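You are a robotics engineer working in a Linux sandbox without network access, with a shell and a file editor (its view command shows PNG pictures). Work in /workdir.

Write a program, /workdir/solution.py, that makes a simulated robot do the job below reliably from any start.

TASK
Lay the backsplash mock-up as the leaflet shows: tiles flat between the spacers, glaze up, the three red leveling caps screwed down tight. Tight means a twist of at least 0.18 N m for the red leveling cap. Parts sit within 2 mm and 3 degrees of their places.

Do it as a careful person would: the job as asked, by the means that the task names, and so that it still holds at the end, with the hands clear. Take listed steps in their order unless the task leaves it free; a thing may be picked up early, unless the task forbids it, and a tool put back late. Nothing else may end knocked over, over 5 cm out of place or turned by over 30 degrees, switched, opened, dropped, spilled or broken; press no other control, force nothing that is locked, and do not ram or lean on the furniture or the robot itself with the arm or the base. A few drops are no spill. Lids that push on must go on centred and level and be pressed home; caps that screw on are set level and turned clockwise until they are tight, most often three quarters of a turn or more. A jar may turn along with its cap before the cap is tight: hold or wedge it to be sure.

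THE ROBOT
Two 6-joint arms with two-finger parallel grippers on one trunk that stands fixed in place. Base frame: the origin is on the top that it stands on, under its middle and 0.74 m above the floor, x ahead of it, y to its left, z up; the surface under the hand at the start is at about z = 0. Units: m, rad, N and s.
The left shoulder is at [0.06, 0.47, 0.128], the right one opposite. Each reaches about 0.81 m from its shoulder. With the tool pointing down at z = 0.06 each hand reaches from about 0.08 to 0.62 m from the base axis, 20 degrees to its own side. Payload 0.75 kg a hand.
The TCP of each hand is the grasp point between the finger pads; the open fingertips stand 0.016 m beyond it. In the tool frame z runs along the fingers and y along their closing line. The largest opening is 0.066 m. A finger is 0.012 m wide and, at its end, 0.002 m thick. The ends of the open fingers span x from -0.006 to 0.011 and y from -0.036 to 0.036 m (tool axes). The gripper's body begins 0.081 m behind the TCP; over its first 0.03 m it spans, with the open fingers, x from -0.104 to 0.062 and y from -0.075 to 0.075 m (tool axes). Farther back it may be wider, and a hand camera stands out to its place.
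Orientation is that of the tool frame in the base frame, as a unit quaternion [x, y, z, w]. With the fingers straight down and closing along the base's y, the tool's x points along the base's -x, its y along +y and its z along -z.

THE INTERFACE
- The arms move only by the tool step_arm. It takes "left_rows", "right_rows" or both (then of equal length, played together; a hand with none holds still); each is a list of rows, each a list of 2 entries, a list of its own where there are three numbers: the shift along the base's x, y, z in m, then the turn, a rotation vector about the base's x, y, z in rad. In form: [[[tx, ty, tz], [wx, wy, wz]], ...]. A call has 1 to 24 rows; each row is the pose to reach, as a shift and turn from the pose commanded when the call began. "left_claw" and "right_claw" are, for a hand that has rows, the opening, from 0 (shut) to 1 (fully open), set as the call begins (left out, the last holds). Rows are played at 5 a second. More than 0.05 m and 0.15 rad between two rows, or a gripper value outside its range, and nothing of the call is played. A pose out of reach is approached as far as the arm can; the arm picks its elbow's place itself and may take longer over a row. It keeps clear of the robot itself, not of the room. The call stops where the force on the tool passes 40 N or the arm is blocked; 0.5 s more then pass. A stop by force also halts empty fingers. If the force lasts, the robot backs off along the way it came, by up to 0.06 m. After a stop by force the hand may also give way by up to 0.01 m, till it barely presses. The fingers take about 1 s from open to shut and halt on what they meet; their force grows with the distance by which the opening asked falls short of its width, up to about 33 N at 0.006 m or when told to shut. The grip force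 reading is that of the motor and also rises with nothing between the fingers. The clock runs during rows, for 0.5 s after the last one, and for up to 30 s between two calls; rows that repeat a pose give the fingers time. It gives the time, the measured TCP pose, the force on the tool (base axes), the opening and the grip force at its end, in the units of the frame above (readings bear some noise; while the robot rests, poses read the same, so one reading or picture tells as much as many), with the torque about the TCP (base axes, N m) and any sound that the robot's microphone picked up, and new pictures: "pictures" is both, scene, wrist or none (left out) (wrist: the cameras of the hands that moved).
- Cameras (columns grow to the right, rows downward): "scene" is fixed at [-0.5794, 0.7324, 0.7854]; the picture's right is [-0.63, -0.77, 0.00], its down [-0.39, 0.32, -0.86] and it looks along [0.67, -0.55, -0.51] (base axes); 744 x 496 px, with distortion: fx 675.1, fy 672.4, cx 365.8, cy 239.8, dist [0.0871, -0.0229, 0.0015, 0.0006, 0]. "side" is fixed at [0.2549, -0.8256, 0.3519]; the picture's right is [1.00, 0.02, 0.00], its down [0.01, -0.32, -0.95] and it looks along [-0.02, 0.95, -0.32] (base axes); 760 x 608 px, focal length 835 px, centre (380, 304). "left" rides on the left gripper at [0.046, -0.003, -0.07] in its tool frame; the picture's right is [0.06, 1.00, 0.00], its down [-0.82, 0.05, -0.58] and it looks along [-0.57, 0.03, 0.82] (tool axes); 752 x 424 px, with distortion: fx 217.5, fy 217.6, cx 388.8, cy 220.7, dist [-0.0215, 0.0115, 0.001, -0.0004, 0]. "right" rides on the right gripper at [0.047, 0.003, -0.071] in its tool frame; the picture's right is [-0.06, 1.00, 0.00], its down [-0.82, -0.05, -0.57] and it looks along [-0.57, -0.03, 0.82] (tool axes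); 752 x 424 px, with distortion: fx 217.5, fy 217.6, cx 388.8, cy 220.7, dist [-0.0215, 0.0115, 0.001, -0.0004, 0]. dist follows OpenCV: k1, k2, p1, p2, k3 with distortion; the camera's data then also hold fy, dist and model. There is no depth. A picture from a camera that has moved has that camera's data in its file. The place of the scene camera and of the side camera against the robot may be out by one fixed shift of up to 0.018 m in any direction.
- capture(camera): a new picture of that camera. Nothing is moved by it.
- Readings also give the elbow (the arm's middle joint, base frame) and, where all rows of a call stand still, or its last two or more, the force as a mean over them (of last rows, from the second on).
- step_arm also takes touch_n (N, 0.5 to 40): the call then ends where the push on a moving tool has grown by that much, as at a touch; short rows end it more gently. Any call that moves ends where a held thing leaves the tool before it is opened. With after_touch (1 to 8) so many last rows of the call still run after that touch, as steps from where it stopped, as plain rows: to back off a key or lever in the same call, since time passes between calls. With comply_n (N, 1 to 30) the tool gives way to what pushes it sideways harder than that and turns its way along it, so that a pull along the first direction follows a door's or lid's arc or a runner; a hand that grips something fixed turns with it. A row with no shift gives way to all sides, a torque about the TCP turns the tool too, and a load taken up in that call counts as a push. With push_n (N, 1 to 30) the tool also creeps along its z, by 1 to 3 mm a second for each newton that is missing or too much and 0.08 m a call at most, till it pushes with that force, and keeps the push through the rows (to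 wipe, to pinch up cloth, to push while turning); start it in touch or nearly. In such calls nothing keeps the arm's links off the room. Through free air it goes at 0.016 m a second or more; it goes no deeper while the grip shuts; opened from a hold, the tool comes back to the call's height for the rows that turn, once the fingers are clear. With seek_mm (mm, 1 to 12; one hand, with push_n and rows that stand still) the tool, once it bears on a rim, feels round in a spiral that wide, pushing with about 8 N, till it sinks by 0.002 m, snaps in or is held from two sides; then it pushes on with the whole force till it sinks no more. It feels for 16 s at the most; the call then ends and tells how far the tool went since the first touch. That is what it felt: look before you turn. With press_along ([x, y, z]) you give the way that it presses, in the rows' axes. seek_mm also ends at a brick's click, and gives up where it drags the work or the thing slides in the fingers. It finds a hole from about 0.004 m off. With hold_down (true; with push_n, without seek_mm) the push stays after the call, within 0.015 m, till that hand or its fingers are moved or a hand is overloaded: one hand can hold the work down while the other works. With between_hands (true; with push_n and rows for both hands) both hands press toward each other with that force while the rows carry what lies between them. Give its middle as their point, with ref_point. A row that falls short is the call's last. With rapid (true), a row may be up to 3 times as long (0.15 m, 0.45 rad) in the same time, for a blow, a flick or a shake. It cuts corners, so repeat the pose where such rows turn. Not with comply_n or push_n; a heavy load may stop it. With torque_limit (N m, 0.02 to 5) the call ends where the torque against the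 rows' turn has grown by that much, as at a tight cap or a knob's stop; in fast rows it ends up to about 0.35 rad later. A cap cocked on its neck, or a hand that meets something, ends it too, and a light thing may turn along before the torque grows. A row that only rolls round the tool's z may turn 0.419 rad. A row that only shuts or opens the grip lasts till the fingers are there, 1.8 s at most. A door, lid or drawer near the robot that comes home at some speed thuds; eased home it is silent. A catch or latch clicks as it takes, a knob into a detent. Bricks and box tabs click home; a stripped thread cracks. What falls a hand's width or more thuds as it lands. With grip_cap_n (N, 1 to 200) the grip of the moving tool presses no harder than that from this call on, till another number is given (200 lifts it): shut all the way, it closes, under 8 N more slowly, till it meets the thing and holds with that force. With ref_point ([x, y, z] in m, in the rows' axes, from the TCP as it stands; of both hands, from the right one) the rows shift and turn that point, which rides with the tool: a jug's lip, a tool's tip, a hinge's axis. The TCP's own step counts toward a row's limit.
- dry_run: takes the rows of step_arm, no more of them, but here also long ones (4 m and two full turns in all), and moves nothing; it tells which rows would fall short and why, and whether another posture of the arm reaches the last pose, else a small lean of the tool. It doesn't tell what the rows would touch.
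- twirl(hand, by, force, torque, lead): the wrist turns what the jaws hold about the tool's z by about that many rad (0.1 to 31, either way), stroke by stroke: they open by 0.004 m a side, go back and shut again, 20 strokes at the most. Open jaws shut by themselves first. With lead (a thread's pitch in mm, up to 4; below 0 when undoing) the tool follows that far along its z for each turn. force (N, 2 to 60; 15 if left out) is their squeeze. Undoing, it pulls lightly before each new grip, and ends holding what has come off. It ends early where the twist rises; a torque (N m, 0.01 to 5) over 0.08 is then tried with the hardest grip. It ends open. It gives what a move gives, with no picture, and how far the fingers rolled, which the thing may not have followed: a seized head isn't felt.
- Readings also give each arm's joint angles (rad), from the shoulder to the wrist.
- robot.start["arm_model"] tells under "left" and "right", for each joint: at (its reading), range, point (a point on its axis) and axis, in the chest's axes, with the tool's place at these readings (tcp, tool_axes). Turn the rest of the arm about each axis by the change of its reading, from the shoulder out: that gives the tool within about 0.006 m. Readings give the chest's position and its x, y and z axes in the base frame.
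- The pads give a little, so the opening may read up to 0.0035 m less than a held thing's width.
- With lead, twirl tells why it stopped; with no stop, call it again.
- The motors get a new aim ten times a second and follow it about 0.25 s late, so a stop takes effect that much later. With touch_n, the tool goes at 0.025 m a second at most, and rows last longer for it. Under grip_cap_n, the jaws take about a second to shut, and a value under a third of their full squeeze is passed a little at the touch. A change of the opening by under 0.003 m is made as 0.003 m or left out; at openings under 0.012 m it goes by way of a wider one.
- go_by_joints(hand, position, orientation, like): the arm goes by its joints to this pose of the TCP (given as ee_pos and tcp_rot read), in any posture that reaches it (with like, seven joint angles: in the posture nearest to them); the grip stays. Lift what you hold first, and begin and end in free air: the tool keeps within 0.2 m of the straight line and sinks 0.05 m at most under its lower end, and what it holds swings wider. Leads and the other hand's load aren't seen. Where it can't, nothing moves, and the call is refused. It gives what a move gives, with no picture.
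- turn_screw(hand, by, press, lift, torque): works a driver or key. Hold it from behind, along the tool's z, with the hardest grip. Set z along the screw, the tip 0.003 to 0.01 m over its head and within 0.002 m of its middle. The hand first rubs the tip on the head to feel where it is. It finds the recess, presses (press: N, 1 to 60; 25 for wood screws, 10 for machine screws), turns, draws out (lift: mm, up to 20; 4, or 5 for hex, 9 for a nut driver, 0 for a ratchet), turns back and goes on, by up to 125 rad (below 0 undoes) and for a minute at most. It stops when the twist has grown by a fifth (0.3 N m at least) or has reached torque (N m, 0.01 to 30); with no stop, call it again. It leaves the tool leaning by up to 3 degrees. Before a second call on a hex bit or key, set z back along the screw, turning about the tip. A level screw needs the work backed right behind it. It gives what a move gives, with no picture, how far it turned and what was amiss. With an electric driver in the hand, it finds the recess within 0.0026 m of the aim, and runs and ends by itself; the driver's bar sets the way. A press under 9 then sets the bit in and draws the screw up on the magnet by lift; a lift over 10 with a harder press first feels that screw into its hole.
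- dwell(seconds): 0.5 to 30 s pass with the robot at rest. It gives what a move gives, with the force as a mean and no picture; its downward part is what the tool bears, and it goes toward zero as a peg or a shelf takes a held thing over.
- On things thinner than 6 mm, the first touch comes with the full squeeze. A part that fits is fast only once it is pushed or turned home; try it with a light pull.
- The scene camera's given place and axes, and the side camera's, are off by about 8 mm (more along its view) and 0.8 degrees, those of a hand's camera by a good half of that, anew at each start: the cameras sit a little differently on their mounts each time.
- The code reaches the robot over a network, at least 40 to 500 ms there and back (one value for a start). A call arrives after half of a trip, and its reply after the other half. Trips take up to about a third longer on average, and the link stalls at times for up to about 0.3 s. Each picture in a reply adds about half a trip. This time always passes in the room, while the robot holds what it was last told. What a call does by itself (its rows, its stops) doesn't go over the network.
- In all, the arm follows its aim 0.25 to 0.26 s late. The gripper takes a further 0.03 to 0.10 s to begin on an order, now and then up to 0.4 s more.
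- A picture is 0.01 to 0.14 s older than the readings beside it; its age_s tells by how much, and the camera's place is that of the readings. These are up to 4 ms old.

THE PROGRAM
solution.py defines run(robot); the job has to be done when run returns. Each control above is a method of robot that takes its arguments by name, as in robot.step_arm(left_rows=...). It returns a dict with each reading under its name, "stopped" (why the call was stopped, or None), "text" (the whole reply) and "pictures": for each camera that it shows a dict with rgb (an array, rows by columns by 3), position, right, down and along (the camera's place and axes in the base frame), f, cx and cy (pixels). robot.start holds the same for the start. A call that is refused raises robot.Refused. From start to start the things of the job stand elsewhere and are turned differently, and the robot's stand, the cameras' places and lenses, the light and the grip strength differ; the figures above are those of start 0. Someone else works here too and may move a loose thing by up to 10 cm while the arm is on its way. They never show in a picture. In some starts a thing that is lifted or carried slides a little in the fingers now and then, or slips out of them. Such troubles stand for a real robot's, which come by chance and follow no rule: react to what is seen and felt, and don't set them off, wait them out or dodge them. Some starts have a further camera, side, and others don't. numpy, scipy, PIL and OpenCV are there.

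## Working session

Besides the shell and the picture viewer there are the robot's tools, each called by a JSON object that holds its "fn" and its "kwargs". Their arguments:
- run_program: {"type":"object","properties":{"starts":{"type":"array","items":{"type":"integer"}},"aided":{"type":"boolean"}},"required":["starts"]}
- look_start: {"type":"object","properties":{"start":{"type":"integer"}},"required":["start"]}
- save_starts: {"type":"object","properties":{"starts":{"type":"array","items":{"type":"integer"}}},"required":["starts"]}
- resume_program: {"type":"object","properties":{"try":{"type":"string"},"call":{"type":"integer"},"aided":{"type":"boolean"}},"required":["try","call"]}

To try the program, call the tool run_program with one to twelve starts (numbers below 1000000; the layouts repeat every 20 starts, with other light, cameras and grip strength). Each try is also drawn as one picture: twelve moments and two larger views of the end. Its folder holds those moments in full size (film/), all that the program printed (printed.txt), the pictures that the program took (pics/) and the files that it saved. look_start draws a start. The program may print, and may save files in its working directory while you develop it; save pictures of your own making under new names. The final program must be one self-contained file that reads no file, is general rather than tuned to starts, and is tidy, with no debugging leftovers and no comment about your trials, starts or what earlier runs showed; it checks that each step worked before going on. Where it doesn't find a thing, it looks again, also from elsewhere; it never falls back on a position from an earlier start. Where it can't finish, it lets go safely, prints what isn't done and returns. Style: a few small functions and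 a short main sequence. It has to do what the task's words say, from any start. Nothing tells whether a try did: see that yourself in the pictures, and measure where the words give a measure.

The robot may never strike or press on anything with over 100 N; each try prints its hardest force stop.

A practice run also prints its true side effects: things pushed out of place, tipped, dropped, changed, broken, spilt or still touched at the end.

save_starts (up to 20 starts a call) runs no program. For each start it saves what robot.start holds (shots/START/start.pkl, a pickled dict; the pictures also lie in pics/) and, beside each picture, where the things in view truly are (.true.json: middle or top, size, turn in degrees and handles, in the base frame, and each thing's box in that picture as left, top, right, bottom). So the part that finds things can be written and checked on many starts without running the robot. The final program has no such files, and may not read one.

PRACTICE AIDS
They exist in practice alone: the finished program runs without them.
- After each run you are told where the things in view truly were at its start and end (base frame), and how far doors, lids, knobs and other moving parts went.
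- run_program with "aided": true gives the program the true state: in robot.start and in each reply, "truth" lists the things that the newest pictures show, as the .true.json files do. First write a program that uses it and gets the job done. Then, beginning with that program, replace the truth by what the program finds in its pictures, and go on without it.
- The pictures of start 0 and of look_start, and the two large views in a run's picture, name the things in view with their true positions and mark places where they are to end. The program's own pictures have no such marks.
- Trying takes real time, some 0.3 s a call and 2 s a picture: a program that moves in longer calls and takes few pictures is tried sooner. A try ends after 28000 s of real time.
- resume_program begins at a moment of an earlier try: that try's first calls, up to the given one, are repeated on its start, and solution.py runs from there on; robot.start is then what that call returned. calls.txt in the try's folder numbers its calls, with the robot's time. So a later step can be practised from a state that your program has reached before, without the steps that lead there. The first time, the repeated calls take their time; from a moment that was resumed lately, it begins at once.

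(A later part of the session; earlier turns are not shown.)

{"fn": "run_program", "kwargs": {"starts": [112,113,114,115,116,117,118,119,120,121,122,123]}}

```text
start 112: the program ran to its end; ended at 1013 s after 616 calls; force stops 0; side effects: none; picture: runs/040_start112/film.png
truly, at the start (base frame, m): tile backer board middle [0.331, -0.009, 0.032], turned 173.0 degrees; white field tile middle [0.267, 0.36, 0.021], turned -88.0 degrees; white field tile middle [0.271, 0.228, 0.021], turned -88.0 degrees; white field tile middle [0.353, 0.231, 0.021], turned -88.0 degrees; white field tile middle [0.431, 0.365, 0.021], turned -88.0 degrees; green accent tile middle [0.349, 0.363, 0.021], turned -88.0 degrees; green half tile middle [0.368, -0.237, 0.021], turned -88.0 degrees; green half tile middle [0.371, -0.323, 0.021], turned -88.0 degrees; red leveling cap middle [0.283, -0.21, 0.026], turned -88.0 degrees; red leveling cap middle [0.285, -0.282, 0.026], turned -88.0 degrees; red leveling cap middle [0.286, -0.354, 0.026], turned -88.0 degrees; black accent tile middle [0.435, 0.233, 0.021], turned -88.0 degrees; small tile carrier middle [0.33, -0.281, 0.008], turned -88.0 degrees; wide tile carrier middle [0.351, 0.297, 0.008], turned -88.0 degrees; tile leaflet middle [0.606, 0.02, 0.133], turned -91.0 degrees; orange crew t-shirt middle [0.557, -0.418, 0.044], its own corners (two of the hem, then the upper outer ends) [[0.463, -0.425, 0.003], [0.567, -0.399, 0.002], [0.476, -0.546, 0.012], [0.488, -0.358, 0.001]], the middle of its top edge [0.667, -0.449, 0.005], 12% lying open
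truly, at the end (base frame, m): tile backer board middle [0.297, 0.009, 0.032], turned -174.0 degrees; white field tile middle [0.343, 0.06, 0.035], turned 6.0 degrees; white field tile middle [0.354, -0.042, 0.035], turned 6.0 degrees; white field tile middle [0.253, -0.052, 0.035], turned 6.0 degrees; white field tile middle [0.242, 0.049, 0.035], turned -174.0 degrees; green accent tile middle [0.298, 0.004, 0.035], turned 6.0 degrees; green half tile middle [0.373, 0.012, 0.035], turned 96.0 degrees; green half tile middle [0.222, -0.005, 0.035], turned -84.0 degrees; red leveling cap middle [0.345, 0.035, 0.056], turned 130.0 degrees; red leveling cap middle [0.244, 0.024, 0.056], turned 90.0 degrees; red leveling cap middle [0.3, -0.022, 0.056], turned 79.0 degrees; wide tile carrier middle [0.351, 0.297, 0.008], turned -88.0 degrees; small tile carrier middle [0.33, -0.281, 0.008], turned -88.0 degrees; black accent tile middle [0.435, 0.233, 0.021], turned -88.0 degrees; orange crew t-shirt middle [0.557, -0.418, 0.044], its own corners (two of the hem, then the upper outer ends) [[0.463, -0.425, 0.003], [0.567, -0.399, 0.002], [0.476, -0.546, 0.012], [0.488, -0.358, 0.001]], the middle of its top edge [0.667, -0.449, 0.005], 12% lying open; tile leaflet middle [0.606, 0.02, 0.133], turned -91.0 degrees

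start 113: the program ran to its end; ended at 1107 s after 697 calls; force stops 0; side effects: none; picture: runs/040_start113/film.png
truly, at the start (base frame, m): tile backer board middle [0.304, 0.023, 0.032], turned 177.0 degrees; white field tile middle [0.268, 0.366, 0.021], turned -90.0 degrees; white field tile middle [0.268, 0.234, 0.021], turned -90.0 degrees; white field tile middle [0.35, 0.234, 0.021], turned -90.0 degrees; white field tile middle [0.432, 0.366, 0.021], turned -90.0 degrees; green accent tile middle [0.35, 0.366, 0.021], turned -90.0 degrees; green half tile middle [0.39, -0.228, 0.021], turned 85.0 degrees; green half tile middle [0.395, -0.327, 0.021], turned -94.0 degrees; red leveling cap middle [0.318, -0.207, 0.026], turned -94.0 degrees; red leveling cap middle [0.313, -0.279, 0.026], turned -94.0 degrees; red leveling cap middle [0.309, -0.37, 0.026], turned 166.0 degrees; black accent tile middle [0.432, 0.234, 0.021], turned -90.0 degrees; wide tile carrier middle [0.35, 0.3, 0.008], turned -90.0 degrees; small tile carrier middle [0.358, -0.282, 0.008], turned -94.0 degrees; tile leaflet middle [0.607, -0.004, 0.133], turned -85.0 degrees; orange crew t-shirt middle [0.557, -0.417, 0.044], its own corners (two of the hem, then the upper outer ends) [[0.463, -0.425, 0.003], [0.567, -0.399, 0.002], [0.476, -0.546, 0.012], [0.488, -0.358, 0.001]], the middle of its top edge [0.667, -0.449, 0.005], 12% lying open
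truly, at the end (base frame, m): tile backer board middle [0.302, 0.023, 0.032], turned 177.0 degrees; white field tile middle [0.253, 0.071, 0.035], turned -3.0 degrees; white field tile middle [0.35, -0.035, 0.035], turned 177.0 degrees; white field tile middle [0.248, -0.03, 0.035], turned -3.0 degrees; white field tile middle [0.355, 0.066, 0.035], turned -3.0 degrees; green accent tile middle [0.302, 0.018, 0.035], turned -3.0 degrees; green half tile middle [0.378, 0.014, 0.035], turned -93.0 degrees; green half tile middle [0.225, 0.021, 0.035], turned 87.0 degrees; red leveling cap middle [0.354, 0.041, 0.056], turned 85.0 degrees; red leveling cap middle [0.252, 0.046, 0.056], turned 74.0 degrees; red leveling cap middle [0.3, -0.007, 0.056], turned -24.0 degrees; wide tile carrier middle [0.347, 0.298, 0.008], turned -89.0 degrees; small tile carrier middle [0.36, -0.282, 0.008], turned -95.0 degrees; black accent tile middle [0.43, 0.234, 0.021], turned -89.0 degrees; orange crew t-shirt middle [0.557, -0.417, 0.044], its own corners (two of the hem, then the upper outer ends) [[0.463, -0.425, 0.003], [0.567, -0.399, 0.002], [0.476, -0.546, 0.012], [0.488, -0.358, 0.001]], the middle of its top edge [0.667, -0.449, 0.005], 12% lying open

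start 114: the program ran to its end; ended at 1074 s after 706 calls; force stops 0; side effects: none; picture: runs/040_start114/film.png
truly, at the start (base frame, m): tile backer board middle [0.324, 0.034, 0.032], turned 3.0 degrees; white field tile middle [0.265, 0.426, 0.021], turned -98.0 degrees; white field tile middle [0.246, 0.296, 0.021], turned -98.0 degrees; white field tile middle [0.327, 0.284, 0.021], turned -98.0 degrees; white field tile middle [0.427, 0.403, 0.021], turned -98.0 degrees; green accent tile middle [0.346, 0.414, 0.021], turned -98.0 degrees; green half tile middle [0.383, -0.178, 0.021], turned -86.0 degrees; green half tile middle [0.388, -0.263, 0.021], turned -86.0 degrees; red leveling cap middle [0.296, -0.154, 0.026], turned -86.0 degrees; red leveling cap middle [0.294, -0.233, 0.026], turned -69.0 degrees; red leveling cap middle [0.305, -0.298, 0.026], turned -86.0 degrees; small tile carrier middle [0.346, -0.223, 0.008], turned -86.0 degrees; black accent tile middle [0.408, 0.272, 0.021], turned -98.0 degrees; wide tile carrier middle [0.336, 0.349, 0.008], turned -98.0 degrees; tile leaflet middle [0.601, 0.099, 0.133], turned -94.0 degrees; orange crew t-shirt middle [0.557, -0.368, 0.044], its own corners (two of the hem, then the upper outer ends) [[0.463, -0.375, 0.003], [0.567, -0.349, 0.002], [0.476, -0.496, 0.012], [0.488, -0.308, 0.001]], the middle of its top edge [0.667, -0.399, 0.005], 12% lying open
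truly, at the end (base frame, m): tile backer board middle [0.325, 0.039, 0.032], turned 5.0 degrees; white field tile middle [0.278, -0.011, 0.035], turned 5.0 degrees; white field tile middle [0.27, 0.091, 0.035], turned 4.0 degrees; white field tile middle [0.372, 0.098, 0.035], turned 5.0 degrees; white field tile middle [0.38, -0.004, 0.035], turned 4.0 degrees; green accent tile middle [0.325, 0.044, 0.035], turned 5.0 degrees; green half tile middle [0.249, 0.038, 0.035], turned -85.0 degrees; green half tile middle [0.401, 0.05, 0.035], turned 94.0 degrees; red leveling cap middle [0.323, 0.069, 0.056], turned 29.0 degrees; red leveling cap middle [0.378, 0.022, 0.056], turned 81.0 degrees; red leveling cap middle [0.276, 0.014, 0.056], turned 86.0 degrees; wide tile carrier middle [0.336, 0.349, 0.008], turned -98.0 degrees; black accent tile middle [0.408, 0.272, 0.021], turned -98.0 degrees; small tile carrier middle [0.346, -0.223, 0.008], turned -86.0 degrees; orange crew t-shirt middle [0.557, -0.368, 0.044], its own corners (two of the hem, then the upper outer ends) [[0.463, -0.375, 0.003], [0.567, -0.349, 0.002], [0.476, -0.496, 0.012], [0.488, -0.308, 0.001]], the middle of its top edge [0.667, -0.399, 0.005], 12% lying open; tile leaflet middle [0.601, 0.099, 0.133], turned -94.0 degrees

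start 115: the program ran to its end; ended at 1116 s after 685 calls; force stops 0; side effects: none; picture: runs/040_start115/film.png
truly, at the start (base frame, m): tile backer board middle [0.335, 0.005, 0.032], turned -93.0 degrees; white field tile middle [0.268, 0.366, 0.021], turned -90.0 degrees; white field tile middle [0.268, 0.234, 0.021], turned -90.0 degrees; white field tile middle [0.35, 0.234, 0.021], turned -90.0 degrees; white field tile middle [0.432, 0.366, 0.021], turned -90.0 degrees; green accent tile middle [0.35, 0.366, 0.021], turned -90.0 degrees; green half tile middle [0.381, -0.25, 0.021], turned -94.0 degrees; green half tile middle [0.382, -0.33, 0.021], turned -5.0 degrees; red leveling cap middle [0.298, -0.215, 0.026], turned -94.0 degrees; red leveling cap middle [0.293, -0.287, 0.026], turned -94.0 degrees; red leveling cap middle [0.288, -0.359, 0.026], turned -94.0 degrees; small tile carrier middle [0.338, -0.29, 0.008], turned -94.0 degrees; black accent tile middle [0.432, 0.234, 0.021], turned -90.0 degrees; tile leaflet middle [0.592, -0.041, 0.133], turned -93.0 degrees; wide tile carrier middle [0.35, 0.3, 0.008], turned -90.0 degrees; orange crew t-shirt middle [0.557, -0.418, 0.044], its own corners (two of the hem, then the upper outer ends) [[0.463, -0.425, 0.003], [0.567, -0.399, 0.002], [0.476, -0.546, 0.012], [0.488, -0.358, 0.001]], the middle of its top edge [0.667, -0.449, 0.005], 12% lying open
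truly, at the end (base frame, m): tile backer board middle [0.333, 0.004, 0.032], turned -94.0 degrees; white field tile middle [0.291, 0.058, 0.035], turned -94.0 degrees; white field tile middle [0.393, 0.051, 0.035], turned -94.0 degrees; white field tile middle [0.385, -0.05, 0.035], turned -94.0 degrees; white field tile middle [0.284, -0.044, 0.035], turned -94.0 degrees; green accent tile middle [0.339, 0.004, 0.035], turned -94.0 degrees; green half tile middle [0.344, 0.08, 0.035], turned 176.0 degrees; green half tile middle [0.333, -0.072, 0.035], turned -94.0 degrees; red leveling cap middle [0.316, 0.057, 0.056], turned 54.0 degrees; red leveling cap middle [0.364, 0.002, 0.056], turned 45.0 degrees; red leveling cap middle [0.31, -0.045, 0.056], turned 77.0 degrees; wide tile carrier middle [0.35, 0.3, 0.008], turned -90.0 degrees; small tile carrier middle [0.338, -0.29, 0.008], turned -94.0 degrees; black accent tile middle [0.432, 0.234, 0.021], turned -90.0 degrees; orange crew t-shirt middle [0.557, -0.418, 0.044], its own corners (two of the hem, then the upper outer ends) [[0.463, -0.425, 0.003], [0.567, -0.399, 0.002], [0.476, -0.546, 0.012], [0.488, -0.358, 0.001]], the middle of its top edge [0.667, -0.449, 0.005], 12% lying open; tile leaflet middle [0.592, -0.041, 0.133], turned -93.0 degrees

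start 116: the program ran to its end; ended at 1314 s after 733 calls; force stops 0; side effects: none; picture: runs/040_start116/film.png
truly, at the start (base frame, m): tile backer board middle [0.318, 0.018, 0.032], turned -2.0 degrees; white field tile middle [0.267, 0.373, 0.021], turned -99.0 degrees; white field tile middle [0.246, 0.243, 0.021], turned -99.0 degrees; white field tile middle [0.327, 0.23, 0.021], turned -99.0 degrees; white field tile middle [0.429, 0.347, 0.021], turned -99.0 degrees; green accent tile middle [0.348, 0.36, 0.021], turned -99.0 degrees; green half tile middle [0.39, -0.244, 0.021], turned -6.0 degrees; green half tile middle [0.361, -0.31, 0.021], turned -108.0 degrees; red leveling cap middle [0.333, -0.181, 0.026], turned 173.0 degrees; red leveling cap middle [0.293, -0.243, 0.026], turned -108.0 degrees; red leveling cap middle [0.272, -0.312, 0.026], turned -108.0 degrees; black accent tile middle [0.408, 0.217, 0.021], turned -99.0 degrees; wide tile carrier middle [0.337, 0.295, 0.008], turned -99.0 degrees; small tile carrier middle [0.336, -0.257, 0.008], turned -108.0 degrees; tile leaflet middle [0.606, 0.024, 0.133], turned -96.0 degrees; orange crew t-shirt middle [0.557, -0.418, 0.044], its own corners (two of the hem, then the upper outer ends) [[0.463, -0.425, 0.003], [0.567, -0.399, 0.002], [0.476, -0.546, 0.012], [0.488, -0.358, 0.001]], the middle of its top edge [0.667, -0.449, 0.005], 12% lying open
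truly, at the end (base frame, m): tile backer board middle [0.315, 0.016, 0.032], turned -4.0 degrees; white field tile middle [0.262, -0.027, 0.035], turned -4.0 degrees; white field tile middle [0.268, 0.075, 0.035], turned -3.0 degrees; white field tile middle [0.37, 0.068, 0.035], turned -4.0 degrees; white field tile middle [0.363, -0.034, 0.035], turned -4.0 degrees; green accent tile middle [0.315, 0.021, 0.035], turned -3.0 degrees; green half tile middle [0.392, 0.016, 0.035], turned 176.0 degrees; green half tile middle [0.24, 0.026, 0.035], turned -93.0 degrees; red leveling cap middle [0.317, 0.046, 0.056], turned -39.0 degrees; red leveling cap middle [0.365, -0.008, 0.056], turned 10.0 degrees; red leveling cap middle [0.263, -0.002, 0.056], turned 66.0 degrees; wide tile carrier middle [0.337, 0.295, 0.008], turned -99.0 degrees; small tile carrier middle [0.333, -0.257, 0.008], turned -107.0 degrees; black accent tile middle [0.408, 0.217, 0.021], turned -99.0 degrees; orange crew t-shirt middle [0.557, -0.418, 0.044], its own corners (two of the hem, then the upper outer ends) [[0.463, -0.425, 0.003], [0.567, -0.399, 0.002], [0.476, -0.546, 0.012], [0.488, -0.358, 0.001]], the middle of its top edge [0.667, -0.449, 0.005], 12% lying open; tile leaflet middle [0.606, 0.024, 0.133], turned -96.0 degrees

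start 117: the program ran to its end; ended at 1135 s after 662 calls; force stops 0; side effects: none; picture: runs/040_start117/film.png
truly, at the start (base frame, m): tile backer board middle [0.29, -0.046, 0.032], turned -18.0 degrees; white field tile middle [0.262, 0.317, 0.021], turned -87.0 degrees; white field tile middle [0.269, 0.185, 0.021], turned -87.0 degrees; white field tile middle [0.351, 0.189, 0.021], turned -87.0 degrees; white field tile middle [0.426, 0.325, 0.021], turned -87.0 degrees; green accent tile middle [0.344, 0.321, 0.021], turned -87.0 degrees; green half tile middle [0.39, -0.291, 0.021], turned -92.0 degrees; green half tile middle [0.379, -0.362, 0.021], turned -62.0 degrees; red leveling cap middle [0.306, -0.259, 0.026], turned -92.0 degrees; red leveling cap middle [0.289, -0.341, 0.026], turned 48.0 degrees; red leveling cap middle [0.301, -0.402, 0.026], turned -92.0 degrees; small tile carrier middle [0.348, -0.332, 0.008], turned -92.0 degrees; black accent tile middle [0.433, 0.194, 0.021], turned -87.0 degrees; wide tile carrier middle [0.347, 0.255, 0.008], turned -87.0 degrees; tile leaflet middle [0.612, -0.073, 0.133], turned -94.0 degrees; orange crew t-shirt middle [0.557, -0.467, 0.044], its own corners (two of the hem, then the upper outer ends) [[0.463, -0.475, 0.003], [0.567, -0.449, 0.002], [0.476, -0.596, 0.012], [0.488, -0.408, 0.001]], the middle of its top edge [0.667, -0.499, 0.005], 12% lying open
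truly, at the end (base frame, m): tile backer board middle [0.287, -0.05, 0.032], turned -19.0 degrees; white field tile middle [0.32, -0.11, 0.035], turned -20.0 degrees; white field tile middle [0.354, -0.014, 0.035], turned -19.0 degrees; white field tile middle [0.258, 0.02, 0.035], turned -19.0 degrees; white field tile middle [0.224, -0.076, 0.035], turned 161.0 degrees; green accent tile middle [0.289, -0.045, 0.035], turned 160.0 degrees; green half tile middle [0.361, -0.07, 0.035], turned -109.0 degrees; green half tile middle [0.217, -0.019, 0.035], turned -109.0 degrees; red leveling cap middle [0.297, -0.021, 0.056], turned 86.0 degrees; red leveling cap middle [0.329, -0.086, 0.056], turned -135.0 degrees; red leveling cap middle [0.232, -0.052, 0.056], turned 93.0 degrees; wide tile carrier middle [0.348, 0.255, 0.008], turned -87.0 degrees; small tile carrier middle [0.348, -0.332, 0.008], turned -92.0 degrees; black accent tile middle [0.433, 0.193, 0.021], turned -87.0 degrees; orange crew t-shirt middle [0.557, -0.467, 0.044], its own corners (two of the hem, then the upper outer ends) [[0.463, -0.475, 0.003], [0.567, -0.449, 0.002], [0.476, -0.596, 0.012], [0.488, -0.408, 0.001]], the middle of its top edge [0.667, -0.499, 0.005], 12% lying open; tile leaflet middle [0.612, -0.073, 0.133], turned -94.0 degrees

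start 118: the program ran to its end; ended at 1022 s after 631 calls; force stops 0; side effects: none; picture: runs/040_start118/film.png
truly, at the start (base frame, m): tile backer board middle [0.314, -0.016, 0.032], turned 179.0 degrees; white field tile middle [0.272, 0.378, 0.021], turned -96.0 degrees; white field tile middle [0.257, 0.247, 0.021], turned -96.0 degrees; white field tile middle [0.339, 0.238, 0.021], turned -96.0 degrees; white field tile middle [0.435, 0.36, 0.021], turned -96.0 degrees; green accent tile middle [0.354, 0.369, 0.021], turned -96.0 degrees; green half tile middle [0.393, -0.25, 0.021], turned -92.0 degrees; green half tile middle [0.39, -0.336, 0.021], turned -92.0 degrees; red leveling cap middle [0.301, -0.199, 0.026], turned -139.0 degrees; red leveling cap middle [0.313, -0.276, 0.026], turned 29.0 degrees; red leveling cap middle [0.303, -0.378, 0.026], turned -69.0 degrees; black accent tile middle [0.42, 0.229, 0.021], turned -96.0 degrees; wide tile carrier middle [0.346, 0.303, 0.008], turned -96.0 degrees; small tile carrier middle [0.352, -0.291, 0.008], turned -92.0 degrees; tile leaflet middle [0.597, 0.006, 0.133], turned -92.0 degrees; orange crew t-shirt middle [0.557, -0.418, 0.044], its own corners (two of the hem, then the upper outer ends) [[0.463, -0.425, 0.003], [0.567, -0.399, 0.002], [0.476, -0.546, 0.012], [0.488, -0.358, 0.001]], the middle of its top edge [0.667, -0.449, 0.005], 12% lying open
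truly, at the end (base frame, m): tile backer board middle [0.311, -0.017, 0.032], turned -179.0 degrees; white field tile middle [0.26, 0.029, 0.035], turned 0.0 degrees; white field tile middle [0.261, -0.074, 0.035], turned 1.0 degrees; white field tile middle [0.363, -0.073, 0.035], turned 1.0 degrees; white field tile middle [0.362, 0.029, 0.035], turned 1.0 degrees; green accent tile middle [0.312, -0.022, 0.035], turned 0.0 degrees; green half tile middle [0.388, -0.022, 0.035], turned 91.0 degrees; green half tile middle [0.235, -0.023, 0.035], turned -90.0 degrees; red leveling cap middle [0.362, 0.004, 0.056], turned 11.0 degrees; red leveling cap middle [0.26, 0.003, 0.056], turned -153.0 degrees; red leveling cap middle [0.312, -0.048, 0.056], turned 102.0 degrees; wide tile carrier middle [0.348, 0.303, 0.008], turned -97.0 degrees; small tile carrier middle [0.352, -0.291, 0.008], turned -92.0 degrees; black accent tile middle [0.422, 0.228, 0.021], turned -97.0 degrees; orange crew t-shirt middle [0.557, -0.418, 0.044], its own corners (two of the hem, then the upper outer ends) [[0.463, -0.425, 0.003], [0.567, -0.399, 0.002], [0.476, -0.546, 0.012], [0.488, -0.358, 0.001]], the middle of its top edge [0.667, -0.449, 0.005], 12% lying open; tile leaflet middle [0.597, 0.006, 0.133], turned -92.0 degrees

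start 119: the program ran to its end; ended at 1278 s after 647 calls; force stops 0; side effects: none; picture: runs/040_start119/film.png
truly, at the start (base frame, m): tile backer board middle [0.32, -0.043, 0.032], turned -85.0 degrees; white field tile middle [0.263, 0.319, 0.021], turned -90.0 degrees; white field tile middle [0.263, 0.187, 0.021], turned -90.0 degrees; white field tile middle [0.345, 0.187, 0.021], turned -90.0 degrees; white field tile middle [0.427, 0.319, 0.021], turned -90.0 degrees; green accent tile middle [0.345, 0.319, 0.021], turned -90.0 degrees; green half tile middle [0.385, -0.289, 0.021], turned -89.0 degrees; green half tile middle [0.386, -0.375, 0.021], turned -89.0 degrees; red leveling cap middle [0.316, -0.248, 0.026], turned -123.0 degrees; red leveling cap middle [0.301, -0.334, 0.026], turned -89.0 degrees; red leveling cap middle [0.308, -0.425, 0.026], turned 7.0 degrees; black accent tile middle [0.427, 0.187, 0.021], turned -90.0 degrees; small tile carrier middle [0.346, -0.333, 0.008], turned -89.0 degrees; wide tile carrier middle [0.345, 0.253, 0.008], turned -90.0 degrees; tile leaflet middle [0.607, -0.005, 0.133], turned -94.0 degrees; orange crew t-shirt middle [0.557, -0.468, 0.044], its own corners (two of the hem, then the upper outer ends) [[0.463, -0.475, 0.003], [0.567, -0.449, 0.002], [0.476, -0.596, 0.012], [0.488, -0.408, 0.001]], the middle of its top edge [0.667, -0.499, 0.005], 12% lying open
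truly, at the end (base frame, m): tile backer board middle [0.315, -0.049, 0.032], turned -86.0 degrees; white field tile middle [0.266, -0.001, 0.035], turned -86.0 degrees; white field tile middle [0.368, 0.006, 0.035], turned -86.0 degrees; white field tile middle [0.374, -0.096, 0.035], turned -86.0 degrees; white field tile middle [0.272, -0.103, 0.035], turned 94.0 degrees; green accent tile middle [0.32, -0.049, 0.035], turned -86.0 degrees; green half tile middle [0.315, 0.028, 0.035], turned -176.0 degrees; green half tile middle [0.325, -0.125, 0.035], turned -176.0 degrees; red leveling cap middle [0.291, 0.001, 0.056], turned 56.0 degrees; red leveling cap middle [0.345, -0.047, 0.056], turned 69.0 degrees; red leveling cap middle [0.298, -0.101, 0.056], turned -157.0 degrees; wide tile carrier middle [0.345, 0.253, 0.008], turned -90.0 degrees; small tile carrier middle [0.346, -0.333, 0.008], turned -89.0 degrees; black accent tile middle [0.427, 0.187, 0.021], turned -90.0 degrees; orange crew t-shirt middle [0.557, -0.468, 0.044], its own corners (two of the hem, then the upper outer ends) [[0.463, -0.475, 0.003], [0.567, -0.449, 0.002], [0.476, -0.596, 0.012], [0.488, -0.408, 0.001]], the middle of its top edge [0.667, -0.499, 0.005], 12% lying open

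start 120: the program ran to its end; ended at 1255 s after 680 calls; force stops 0; side effects: none; picture: runs/040_start120/film.png
truly, at the start (base frame, m): tile backer board middle [0.29, 0.007, 0.032], turned -94.0 degrees; white field tile middle [0.226, 0.373, 0.021], turned -92.0 degrees; white field tile middle [0.222, 0.241, 0.021], turned -92.0 degrees; white field tile middle [0.303, 0.238, 0.021], turned -92.0 degrees; white field tile middle [0.39, 0.367, 0.021], turned -92.0 degrees; green accent tile middle [0.308, 0.37, 0.021], turned -92.0 degrees; green half tile middle [0.337, -0.251, 0.021], turned 140.0 degrees; green half tile middle [0.341, -0.326, 0.021], turned -96.0 degrees; red leveling cap middle [0.269, -0.203, 0.026], turned -96.0 degrees; red leveling cap middle [0.261, -0.274, 0.026], turned -96.0 degrees; red leveling cap middle [0.253, -0.346, 0.026], turned -96.0 degrees; small tile carrier middle [0.306, -0.279, 0.008], turned -96.0 degrees; black accent tile middle [0.385, 0.235, 0.021], turned -92.0 degrees; tile leaflet middle [0.56, -0.038, 0.133], turned -86.0 degrees; orange crew t-shirt middle [0.507, -0.418, 0.044], its own corners (two of the hem, then the upper outer ends) [[0.413, -0.425, 0.003], [0.517, -0.399, 0.002], [0.426, -0.546, 0.012], [0.438, -0.358, 0.001]], the middle of its top edge [0.617, -0.449, 0.005], 12% lying open; wide tile carrier middle [0.306, 0.304, 0.008], turned -92.0 degrees
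truly, at the end (base frame, m): tile backer board middle [0.288, 0.006, 0.032], turned -94.0 degrees; white field tile middle [0.246, 0.06, 0.035], turned -94.0 degrees; white field tile middle [0.348, 0.053, 0.035], turned -94.0 degrees; white field tile middle [0.34, -0.048, 0.035], turned -94.0 degrees; white field tile middle [0.239, -0.041, 0.035], turned -95.0 degrees; green accent tile middle [0.293, 0.006, 0.035], turned -94.0 degrees; green half tile middle [0.299, 0.082, 0.035], turned 86.0 degrees; green half tile middle [0.288, -0.07, 0.035], turned -94.0 degrees; red leveling cap middle [0.271, 0.059, 0.056], turned 47.0 degrees; red leveling cap middle [0.319, 0.004, 0.056], turned 63.0 degrees; red leveling cap middle [0.264, -0.043, 0.056], turned 84.0 degrees; wide tile carrier middle [0.306, 0.304, 0.008], turned -92.0 degrees; black accent tile middle [0.385, 0.235, 0.021], turned -92.0 degrees; small tile carrier middle [0.306, -0.279, 0.008], turned -96.0 degrees; orange crew t-shirt middle [0.507, -0.418, 0.044], its own corners (two of the hem, then the upper outer ends) [[0.413, -0.425, 0.003], [0.517, -0.399, 0.002], [0.426, -0.546, 0.012], [0.438, -0.358, 0.001]], the middle of its top edge [0.617, -0.449, 0.005], 12% lying open; tile leaflet middle [0.56, -0.038, 0.133], turned -86.0 degrees

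start 121: the program ran to its end; ended at 1055 s after 713 calls; force stops 0; side effects: none; picture: runs/040_start121/film.png
truly, at the start (base frame, m): tile backer board middle [0.329, 0.011, 0.032], turned -93.0 degrees; white field tile middle [0.268, 0.366, 0.021], turned -90.0 degrees; white field tile middle [0.268, 0.234, 0.021], turned -90.0 degrees; white field tile middle [0.35, 0.234, 0.021], turned -90.0 degrees; white field tile middle [0.432, 0.366, 0.021], turned -90.0 degrees; green accent tile middle [0.35, 0.366, 0.021], turned -90.0 degrees; green half tile middle [0.374, -0.253, 0.021], turned -97.0 degrees; green half tile middle [0.364, -0.339, 0.021], turned -97.0 degrees; red leveling cap middle [0.293, -0.215, 0.026], turned -97.0 degrees; red leveling cap middle [0.284, -0.286, 0.026], turned -97.0 degrees; red leveling cap middle [0.276, -0.357, 0.026], turned -97.0 degrees; small tile carrier middle [0.329, -0.291, 0.008], turned -97.0 degrees; black accent tile middle [0.432, 0.234, 0.021], turned -90.0 degrees; tile leaflet middle [0.583, 0.024, 0.133], turned -90.0 degrees; wide tile carrier middle [0.35, 0.3, 0.008], turned -90.0 degrees; orange crew t-shirt middle [0.557, -0.418, 0.044], its own corners (two of the hem, then the upper outer ends) [[0.463, -0.425, 0.003], [0.567, -0.399, 0.002], [0.476, -0.546, 0.012], [0.488, -0.358, 0.001]], the middle of its top edge [0.667, -0.449, 0.005], 12% lying open
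truly, at the end (base frame, m): tile backer board middle [0.325, 0.017, 0.032], turned -91.0 degrees; white field tile middle [0.28, 0.068, 0.035], turned -91.0 degrees; white field tile middle [0.382, 0.066, 0.035], turned -91.0 degrees; white field tile middle [0.379, -0.036, 0.035], turned -91.0 degrees; white field tile middle [0.278, -0.033, 0.035], turned -91.0 degrees; green accent tile middle [0.33, 0.017, 0.035], turned -91.0 degrees; green half tile middle [0.332, 0.093, 0.035], turned 179.0 degrees; green half tile middle [0.328, -0.06, 0.035], turned 178.0 degrees; red leveling cap middle [0.306, 0.068, 0.056], turned 114.0 degrees; red leveling cap middle [0.355, 0.016, 0.056], turned -4.0 degrees; red leveling cap middle [0.303, -0.034, 0.056], turned 79.0 degrees; wide tile carrier middle [0.347, 0.3, 0.008], turned -89.0 degrees; small tile carrier middle [0.329, -0.291, 0.008], turned -97.0 degrees; black accent tile middle [0.43, 0.235, 0.021], turned -89.0 degrees; orange crew t-shirt middle [0.557, -0.418, 0.044], its own corners (two of the hem, then the upper outer ends) [[0.463, -0.425, 0.003], [0.567, -0.399, 0.002], [0.476, -0.546, 0.012], [0.488, -0.358, 0.001]], the middle of its top edge [0.667, -0.449, 0.005], 12% lying open; tile leaflet middle [0.583, 0.024, 0.133], turned -90.0 degrees

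start 122: the program ran to its end; ended at 934 s after 528 calls; force stops 0; side effects: none; picture: runs/040_start122/film.png
truly, at the start (base frame, m): tile backer board middle [0.317, -0.005, 0.032], turned 176.0 degrees; white field tile middle [0.277, 0.362, 0.021], turned -91.0 degrees; white field tile middle [0.275, 0.23, 0.021], turned -91.0 degrees; white field tile middle [0.357, 0.229, 0.021], turned -91.0 degrees; white field tile middle [0.441, 0.361, 0.021], turned -91.0 degrees; green accent tile middle [0.359, 0.361, 0.021], turned -91.0 degrees; green half tile middle [0.376, -0.229, 0.021], turned -86.0 degrees; green half tile middle [0.382, -0.315, 0.021], turned -86.0 degrees; red leveling cap middle [0.289, -0.206, 0.026], turned -86.0 degrees; red leveling cap middle [0.294, -0.278, 0.026], turned -86.0 degrees; red leveling cap middle [0.28, -0.364, 0.026], turned 78.0 degrees; small tile carrier middle [0.339, -0.275, 0.008], turned -86.0 degrees; black accent tile middle [0.439, 0.229, 0.021], turned -91.0 degrees; orange crew t-shirt middle [0.557, -0.418, 0.044], its own corners (two of the hem, then the upper outer ends) [[0.463, -0.425, 0.003], [0.567, -0.399, 0.002], [0.476, -0.546, 0.012], [0.488, -0.358, 0.001]], the middle of its top edge [0.667, -0.449, 0.005], 12% lying open; wide tile carrier middle [0.358, 0.295, 0.008], turned -91.0 degrees; tile leaflet middle [0.609, 0.056, 0.133], turned -88.0 degrees
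truly, at the end (base frame, m): tile backer board middle [0.317, -0.005, 0.032], turned 176.0 degrees; white field tile middle [0.278, 0.362, 0.021], turned -91.0 degrees; white field tile middle [0.364, -0.064, 0.035], turned -4.0 degrees; white field tile middle [0.262, -0.057, 0.035], turned -4.0 degrees; white field tile middle [0.42, 0.3, 0.014], turned -1.0 degrees; green accent tile middle [0.317, -0.01, 0.035], turned -4.0 degrees; green half tile middle [0.393, -0.016, 0.035], turned 86.0 degrees; green half tile middle [0.241, -0.004, 0.035], turned -94.0 degrees; red leveling cap middle [0.289, -0.206, 0.026], turned -86.0 degrees; red leveling cap middle [0.294, -0.278, 0.026], turned -86.0 degrees; red leveling cap middle [0.28, -0.364, 0.026], turned 78.0 degrees; small tile carrier middle [0.339, -0.275, 0.008], turned -86.0 degrees; wide tile carrier middle [0.359, 0.295, 0.008], turned -91.0 degrees; black accent tile middle [0.453, 0.223, 0.021], turned -89.0 degrees; orange crew t-shirt middle [0.557, -0.418, 0.044], its own corners (two of the hem, then the upper outer ends) [[0.463, -0.425, 0.003], [0.567, -0.399, 0.002], [0.476, -0.546, 0.012], [0.488, -0.358, 0.001]], the middle of its top edge [0.667, -0.449, 0.005], 12% lying open; tile leaflet middle [0.609, 0.056, 0.133], turned -88.0 degrees
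Not done: white tile, white tile, leveling cap, leveling cap, leveling cap - the fingers do not get down beside the white tile

start 123: the program ran to its end; ended at 1018 s after 640 calls; force stops 0; side effects: none; picture: runs/040_start123/film.png
truly, at the start (base frame, m): tile backer board middle [0.352, 0.003, 0.032], turned -83.0 degrees; white field tile middle [0.268, 0.366, 0.021], turned -90.0 degrees; white field tile middle [0.268, 0.234, 0.021], turned -90.0 degrees; white field tile middle [0.35, 0.234, 0.021], turned -90.0 degrees; white field tile middle [0.432, 0.366, 0.021], turned -90.0 degrees; green accent tile middle [0.35, 0.366, 0.021], turned -90.0 degrees; green half tile middle [0.349, -0.238, 0.021], turned 118.0 degrees; green half tile middle [0.385, -0.331, 0.021], turned -79.0 degrees; red leveling cap middle [0.278, -0.235, 0.026], turned -79.0 degrees; red leveling cap middle [0.293, -0.305, 0.026], turned -79.0 degrees; red leveling cap middle [0.324, -0.361, 0.026], turned -15.0 degrees; small tile carrier middle [0.337, -0.296, 0.008], turned -79.0 degrees; black accent tile middle [0.432, 0.234, 0.021], turned -90.0 degrees; tile leaflet middle [0.605, -0.019, 0.133], turned -91.0 degrees; wide tile carrier middle [0.35, 0.3, 0.008], turned -90.0 degrees; orange crew t-shirt middle [0.557, -0.418, 0.044], its own corners (two of the hem, then the upper outer ends) [[0.463, -0.425, 0.003], [0.567, -0.399, 0.002], [0.476, -0.546, 0.012], [0.488, -0.358, 0.001]], the middle of its top edge [0.667, -0.449, 0.005], 12% lying open
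truly, at the end (base frame, m): tile backer board middle [0.348, 0.0, 0.032], turned -84.0 degrees; white field tile middle [0.307, -0.055, 0.035], turned -84.0 degrees; white field tile middle [0.409, -0.045, 0.035], turned -84.0 degrees; white field tile middle [0.399, 0.057, 0.035], turned -84.0 degrees; white field tile middle [0.297, 0.047, 0.035], turned -84.0 degrees; green accent tile middle [0.353, 0.001, 0.035], turned -84.0 degrees; green half tile middle [0.346, 0.077, 0.035], turned 6.0 degrees; green half tile middle [0.361, -0.075, 0.035], turned 6.0 degrees; red leveling cap middle [0.322, 0.049, 0.056], turned 69.0 degrees; red leveling cap middle [0.378, 0.003, 0.056], turned 92.0 degrees; red leveling cap middle [0.332, -0.052, 0.056], turned 156.0 degrees; wide tile carrier middle [0.35, 0.3, 0.008], turned -90.0 degrees; small tile carrier middle [0.337, -0.296, 0.008], turned -79.0 degrees; black accent tile middle [0.432, 0.234, 0.021], turned -90.0 degrees; orange crew t-shirt middle [0.557, -0.418, 0.044], its own corners (two of the hem, then the upper outer ends) [[0.463, -0.425, 0.003], [0.567, -0.399, 0.002], [0.476, -0.546, 0.012], [0.488, -0.358, 0.001]], the middle of its top edge [0.667, -0.449, 0.005], 12% lying open; tile leaflet middle [0.605, -0.019, 0.133], turned -91.0 degrees
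```

View /workdir/runs/040_start122/film.png

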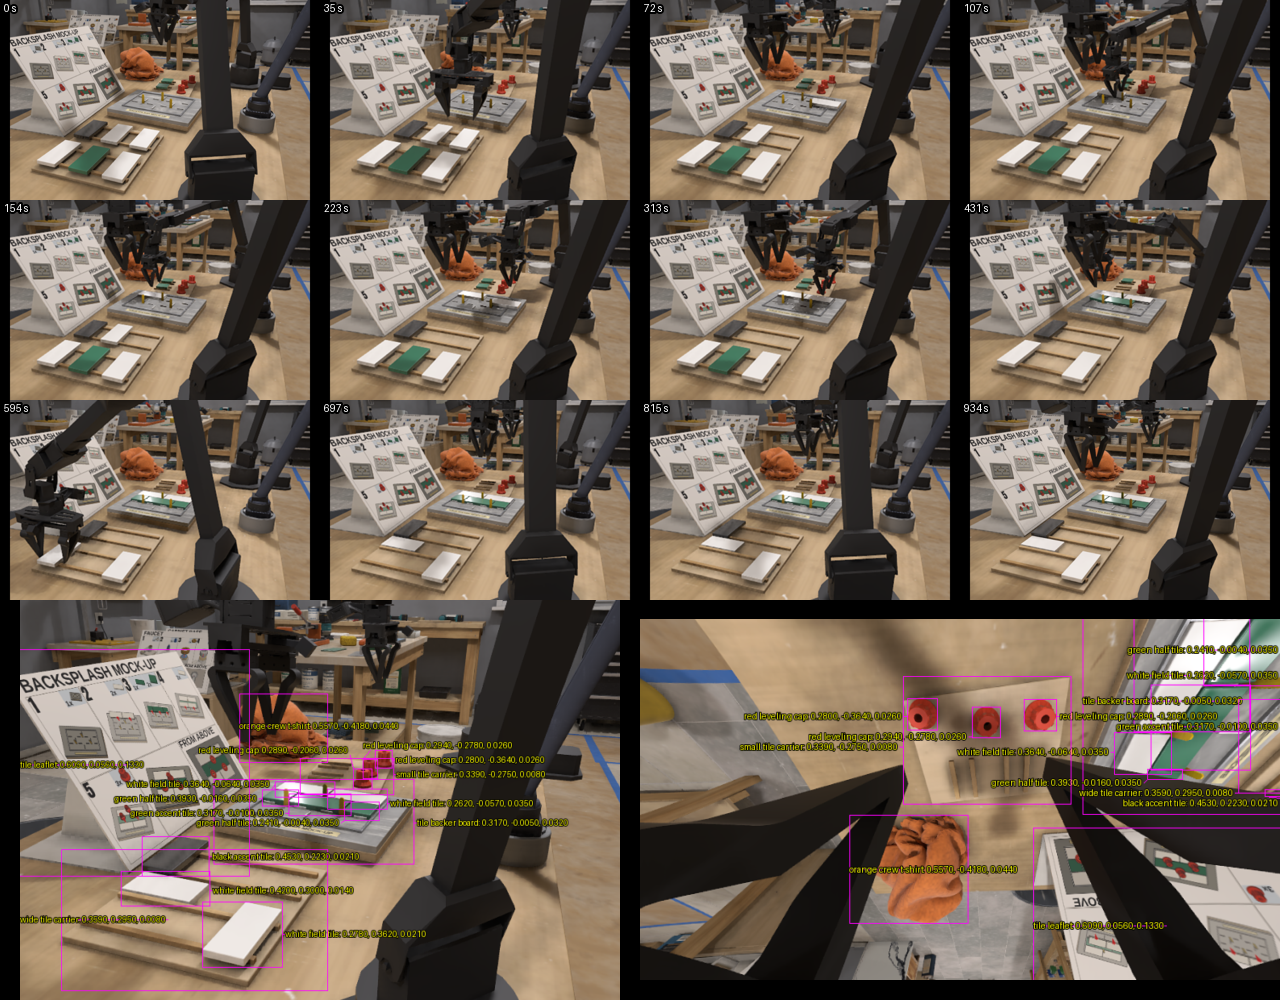

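```bash
cd /workdir && cp solution.py final_040.py && ls runs/040_start122 runs/040_start122/pics | head -150 && sed -n 300,528p runs/040_start122/calls.txt | cut -c1-170 | head -240
```

```text
runs/040_start122:
calls.txt
film
film.png
pics
printed.txt
solution.py

runs/040_start122/pics:
000_left.json
000_left.png
000_right.json
000_right.png
000_scene.json
000_scene.png
000_side.json
000_side.png
003_right.json
003_right.png
005_right.json
005_right.png
006_right.json
006_right.png
009_right.json
009_right.png
013_left.json
013_left.png
014_left.json
014_left.png
015_left.json
015_left.png
018_left.json
018_left.png
021_left.json
021_left.png
025_left.json
025_left.png
029_left.json
029_left.png
035_left.json
035_left.png
040_left.json
040_left.png
044_left.json
044_left.png
055_right.json
055_right.png
056_right.json
056_right.png
060_right.json
060_right.png
068_right.json
068_right.png
073_right.json
073_right.png
075_right.json
075_right.png
086_right.json
086_right.png
088_right.json
088_right.png
118_right.json
118_right.png
121_right.json
121_right.png
125_left.json
125_left.png
129_left.json
129_left.png
132_left.json
132_left.png
140_left.json
140_left.png
145_left.json
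145_left.png
147_left.json
147_left.png
160_right.json
160_right.png
161_right.json
161_right.png
163_right.json
163_right.png
174_right.json
174_right.png
178_right.json
178_right.png
181_right.json
181_right.png
191_right.json
191_right.png
193_right.json
193_right.png
219_right.json
219_right.png
222_right.json
222_right.png
226_left.json
226_left.png
229_left.json
229_left.png
233_left.json
233_left.png
238_left.json
238_left.png
242_left.json
242_left.png
245_left.json
245_left.png
257_left.json
257_left.png
259_left.json
259_left.png
263_right.json
263_right.png
266_right.json
266_right.png
270_right.json
270_right.png
275_right.json
275_right.png
281_right.json
281_right.png
283_right.json
283_right.png
294_right.json
294_right.png
297_right.json
297_right.png
312_right.json
312_right.png
315_right.json
315_right.png
318_right.json
318_right.png
322_right.json
322_right.png
325_right.json
325_right.png
331_right.json
331_right.png
334_right.json
334_right.png
336_right.json
336_right.png
348_right.json
348_right.png
350_right.json
350_right.png
374_right.json
300 518.3 s step_arm
301 519.7 s step_arm
302 523.5 s step_arm
303 524.5 s step_arm
304 528.9 s step_arm
305 529.9 s step_arm
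306 533.2 s step_arm
307 534.4 s step_arm
308 536.0 s step_arm
309 537.2 s step_arm
310 538.4 s step_arm
311 540.0 s step_arm
312 541.8 s step_arm
313 543.0 s step_arm
314 544.4 s step_arm
315 545.6 s step_arm
316 547.2 s step_arm
317 548.4 s step_arm
318 549.6 s step_arm
319 550.8 s step_arm
320 552.5 s step_arm
321 554.5 s step_arm
322 555.9 s step_arm
323 557.3 s step_arm
324 559.5 s step_arm
325 560.7 s step_arm
326 564.3 s step_arm
327 565.3 s step_arm
328 570.1 s step_arm
329 571.1 s step_arm
330 573.6 s step_arm
331 577.2 s step_arm
332 578.2 s step_arm
333 579.2 s step_arm
334 583.6 s step_arm
335 585.0 s step_arm
336 586.0 s step_arm
337 587.5 s step_arm
338 588.9 s step_arm
339 589.9 s step_arm
340 591.5 s step_arm
341 592.7 s step_arm
342 593.9 s step_arm
343 595.3 s step_arm
344 596.9 s step_arm
345 598.3 s step_arm
346 599.3 s step_arm
347 601.6 s step_arm
348 604.5 s step_arm
349 605.9 s step_arm
350 607.5 s step_arm
351 609.5 s step_arm
352 610.9 s step_arm
353 612.3 s step_arm
354 613.7 s step_arm
355 616.1 s step_arm
356 618.5 s step_arm
357 619.5 s step_arm
358 622.0 s step_arm
359 623.0 s step_arm
360 625.3 s step_arm
361 627.8 s step_arm
362 628.8 s step_arm
363 631.1 s step_arm
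364 632.1 s step_arm
365 633.8 s step_arm
366 634.8 s step_arm
367 637.3 s step_arm
368 638.3 s step_arm
369 641.2 s step_arm
370 643.4 s step_arm
371 644.4 s step_arm
372 647.6 s step_arm
373 648.6 s step_arm
374 649.6 s step_arm
375 654.7 s step_arm
376 657.5 s step_arm
377 658.9 s step_arm
378 659.9 s step_arm
379 661.3 s step_arm
380 662.5 s step_arm
381 663.5 s step_arm
382 665.1 s step_arm
383 666.4 s step_arm
384 667.5 s step_arm
385 669.0 s step_arm
386 671.1 s step_arm
387 672.5 s step_arm
388 674.0 s step_arm
389 675.4 s step_arm
390 677.8 s step_arm
391 678.8 s step_arm
392 681.2 s step_arm
393 682.2 s step_arm
394 684.4 s step_arm
395 686.0 s step_arm
396 690.6 s step_arm
397 693.5 s step_arm
398 694.5 s step_arm
399 696.9 s step_arm
400 697.9 s step_arm
401 699.5 s step_arm
402 700.5 s step_arm
403 702.9 s step_arm
404 703.9 s step_arm
405 707.0 s step_arm
406 709.2 s step_arm
407 710.2 s step_arm
408 713.5 s step_arm
409 714.5 s step_arm
410 715.5 s step_arm
411 720.5 s step_arm
412 723.4 s step_arm
413 724.8 s step_arm
414 725.8 s step_arm
415 727.2 s step_arm
416 728.4 s step_arm
417 729.4 s step_arm
418 731.0 s step_arm
419 732.2 s step_arm
420 733.4 s step_arm
421 734.8 s step_arm
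422 737.0 s step_arm
423 738.4 s step_arm
424 739.8 s step_arm
425 741.2 s step_arm
426 743.6 s step_arm
427 744.6 s step_arm
428 747.0 s step_arm
429 748.0 s step_arm
430 750.2 s step_arm
431 751.8 s step_arm
432 756.2 s step_arm
433 758.8 s step_arm
434 759.8 s step_arm
435 762.3 s step_arm
436 763.3 s step_arm
437 765.5 s step_arm
438 766.5 s step_arm
439 771.7 s step_arm
440 774.5 s step_arm
441 775.9 s step_arm
442 776.9 s step_arm
443 778.3 s step_arm
444 779.5 s step_arm
445 780.5 s step_arm
446 781.9 s step_arm
447 783.1 s step_arm
448 784.5 s step_arm
449 786.7 s step_arm
450 788.1 s step_arm
451 789.5 s step_arm
452 790.9 s step_arm
453 793.5 s step_arm
454 794.5 s step_arm
455 797.2 s step_arm
456 798.2 s step_arm
457 800.5 s step_arm
458 802.1 s step_arm
459 806.6 s step_arm
460 809.2 s step_arm
461 810.2 s step_arm
462 812.7 s step_arm
463 813.7 s step_arm
464 815.3 s step_arm
465 816.3 s step_arm
466 819.0 s step_arm
467 820.0 s step_arm
468 823.2 s step_arm
469 825.4 s step_arm
470 826.4 s step_arm
471 829.9 s step_arm
472 830.9 s step_arm
473 831.9 s step_arm
474 837.1 s step_arm
475 839.9 s step_arm
476 841.3 s step_arm
477 842.4 s step_arm
478 843.8 s step_arm
479 845.0 s step_arm
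480 846.0 s step_arm
481 847.6 s step_arm
482 848.8 s step_arm
483 850.2 s step_arm
484 852.4 s step_arm
485 853.8 s step_arm
486 855.2 s step_arm
487 856.6 s step_arm
488 859.0 s step_arm
489 860.0 s step_arm
490 862.5 s step_arm
491 863.5 s step_arm
492 865.8 s step_arm
493 867.4 s step_arm
494 871.8 s step_arm
495 874.4 s step_arm
496 875.4 s step_arm
497 877.9 s step_arm
498 878.9 s step_arm
499 880.6 s step_arm
500 881.6 s step_arm
501 884.2 s step_arm
502 885.2 s step_arm
503 888.5 s step_arm
504 890.7 s step_arm
505 891.7 s step_arm
506 895.1 s step_arm
507 896.1 s step_arm
508 897.1 s step_arm
509 902.4 s step_arm
510 905.2 s step_arm
511 906.6 s step_arm
512 907.6 s step_arm
513 909.0 s step_arm
514 910.2 s step_arm
515 911.4 s step_arm
516 912.4 s step_arm
517 914.0 s step_arm
518 915.3 s step_arm
519 916.5 s step_arm
520 917.9 s step_arm
521 920.1 s step_arm
522 921.5 s step_arm
523 923.1 s step_arm
524 927.5 s step_arm
525 930.2 s step_arm
526 931.6 s step_arm
527 933.0 s step_arm
528 934.1 s step_arm
```

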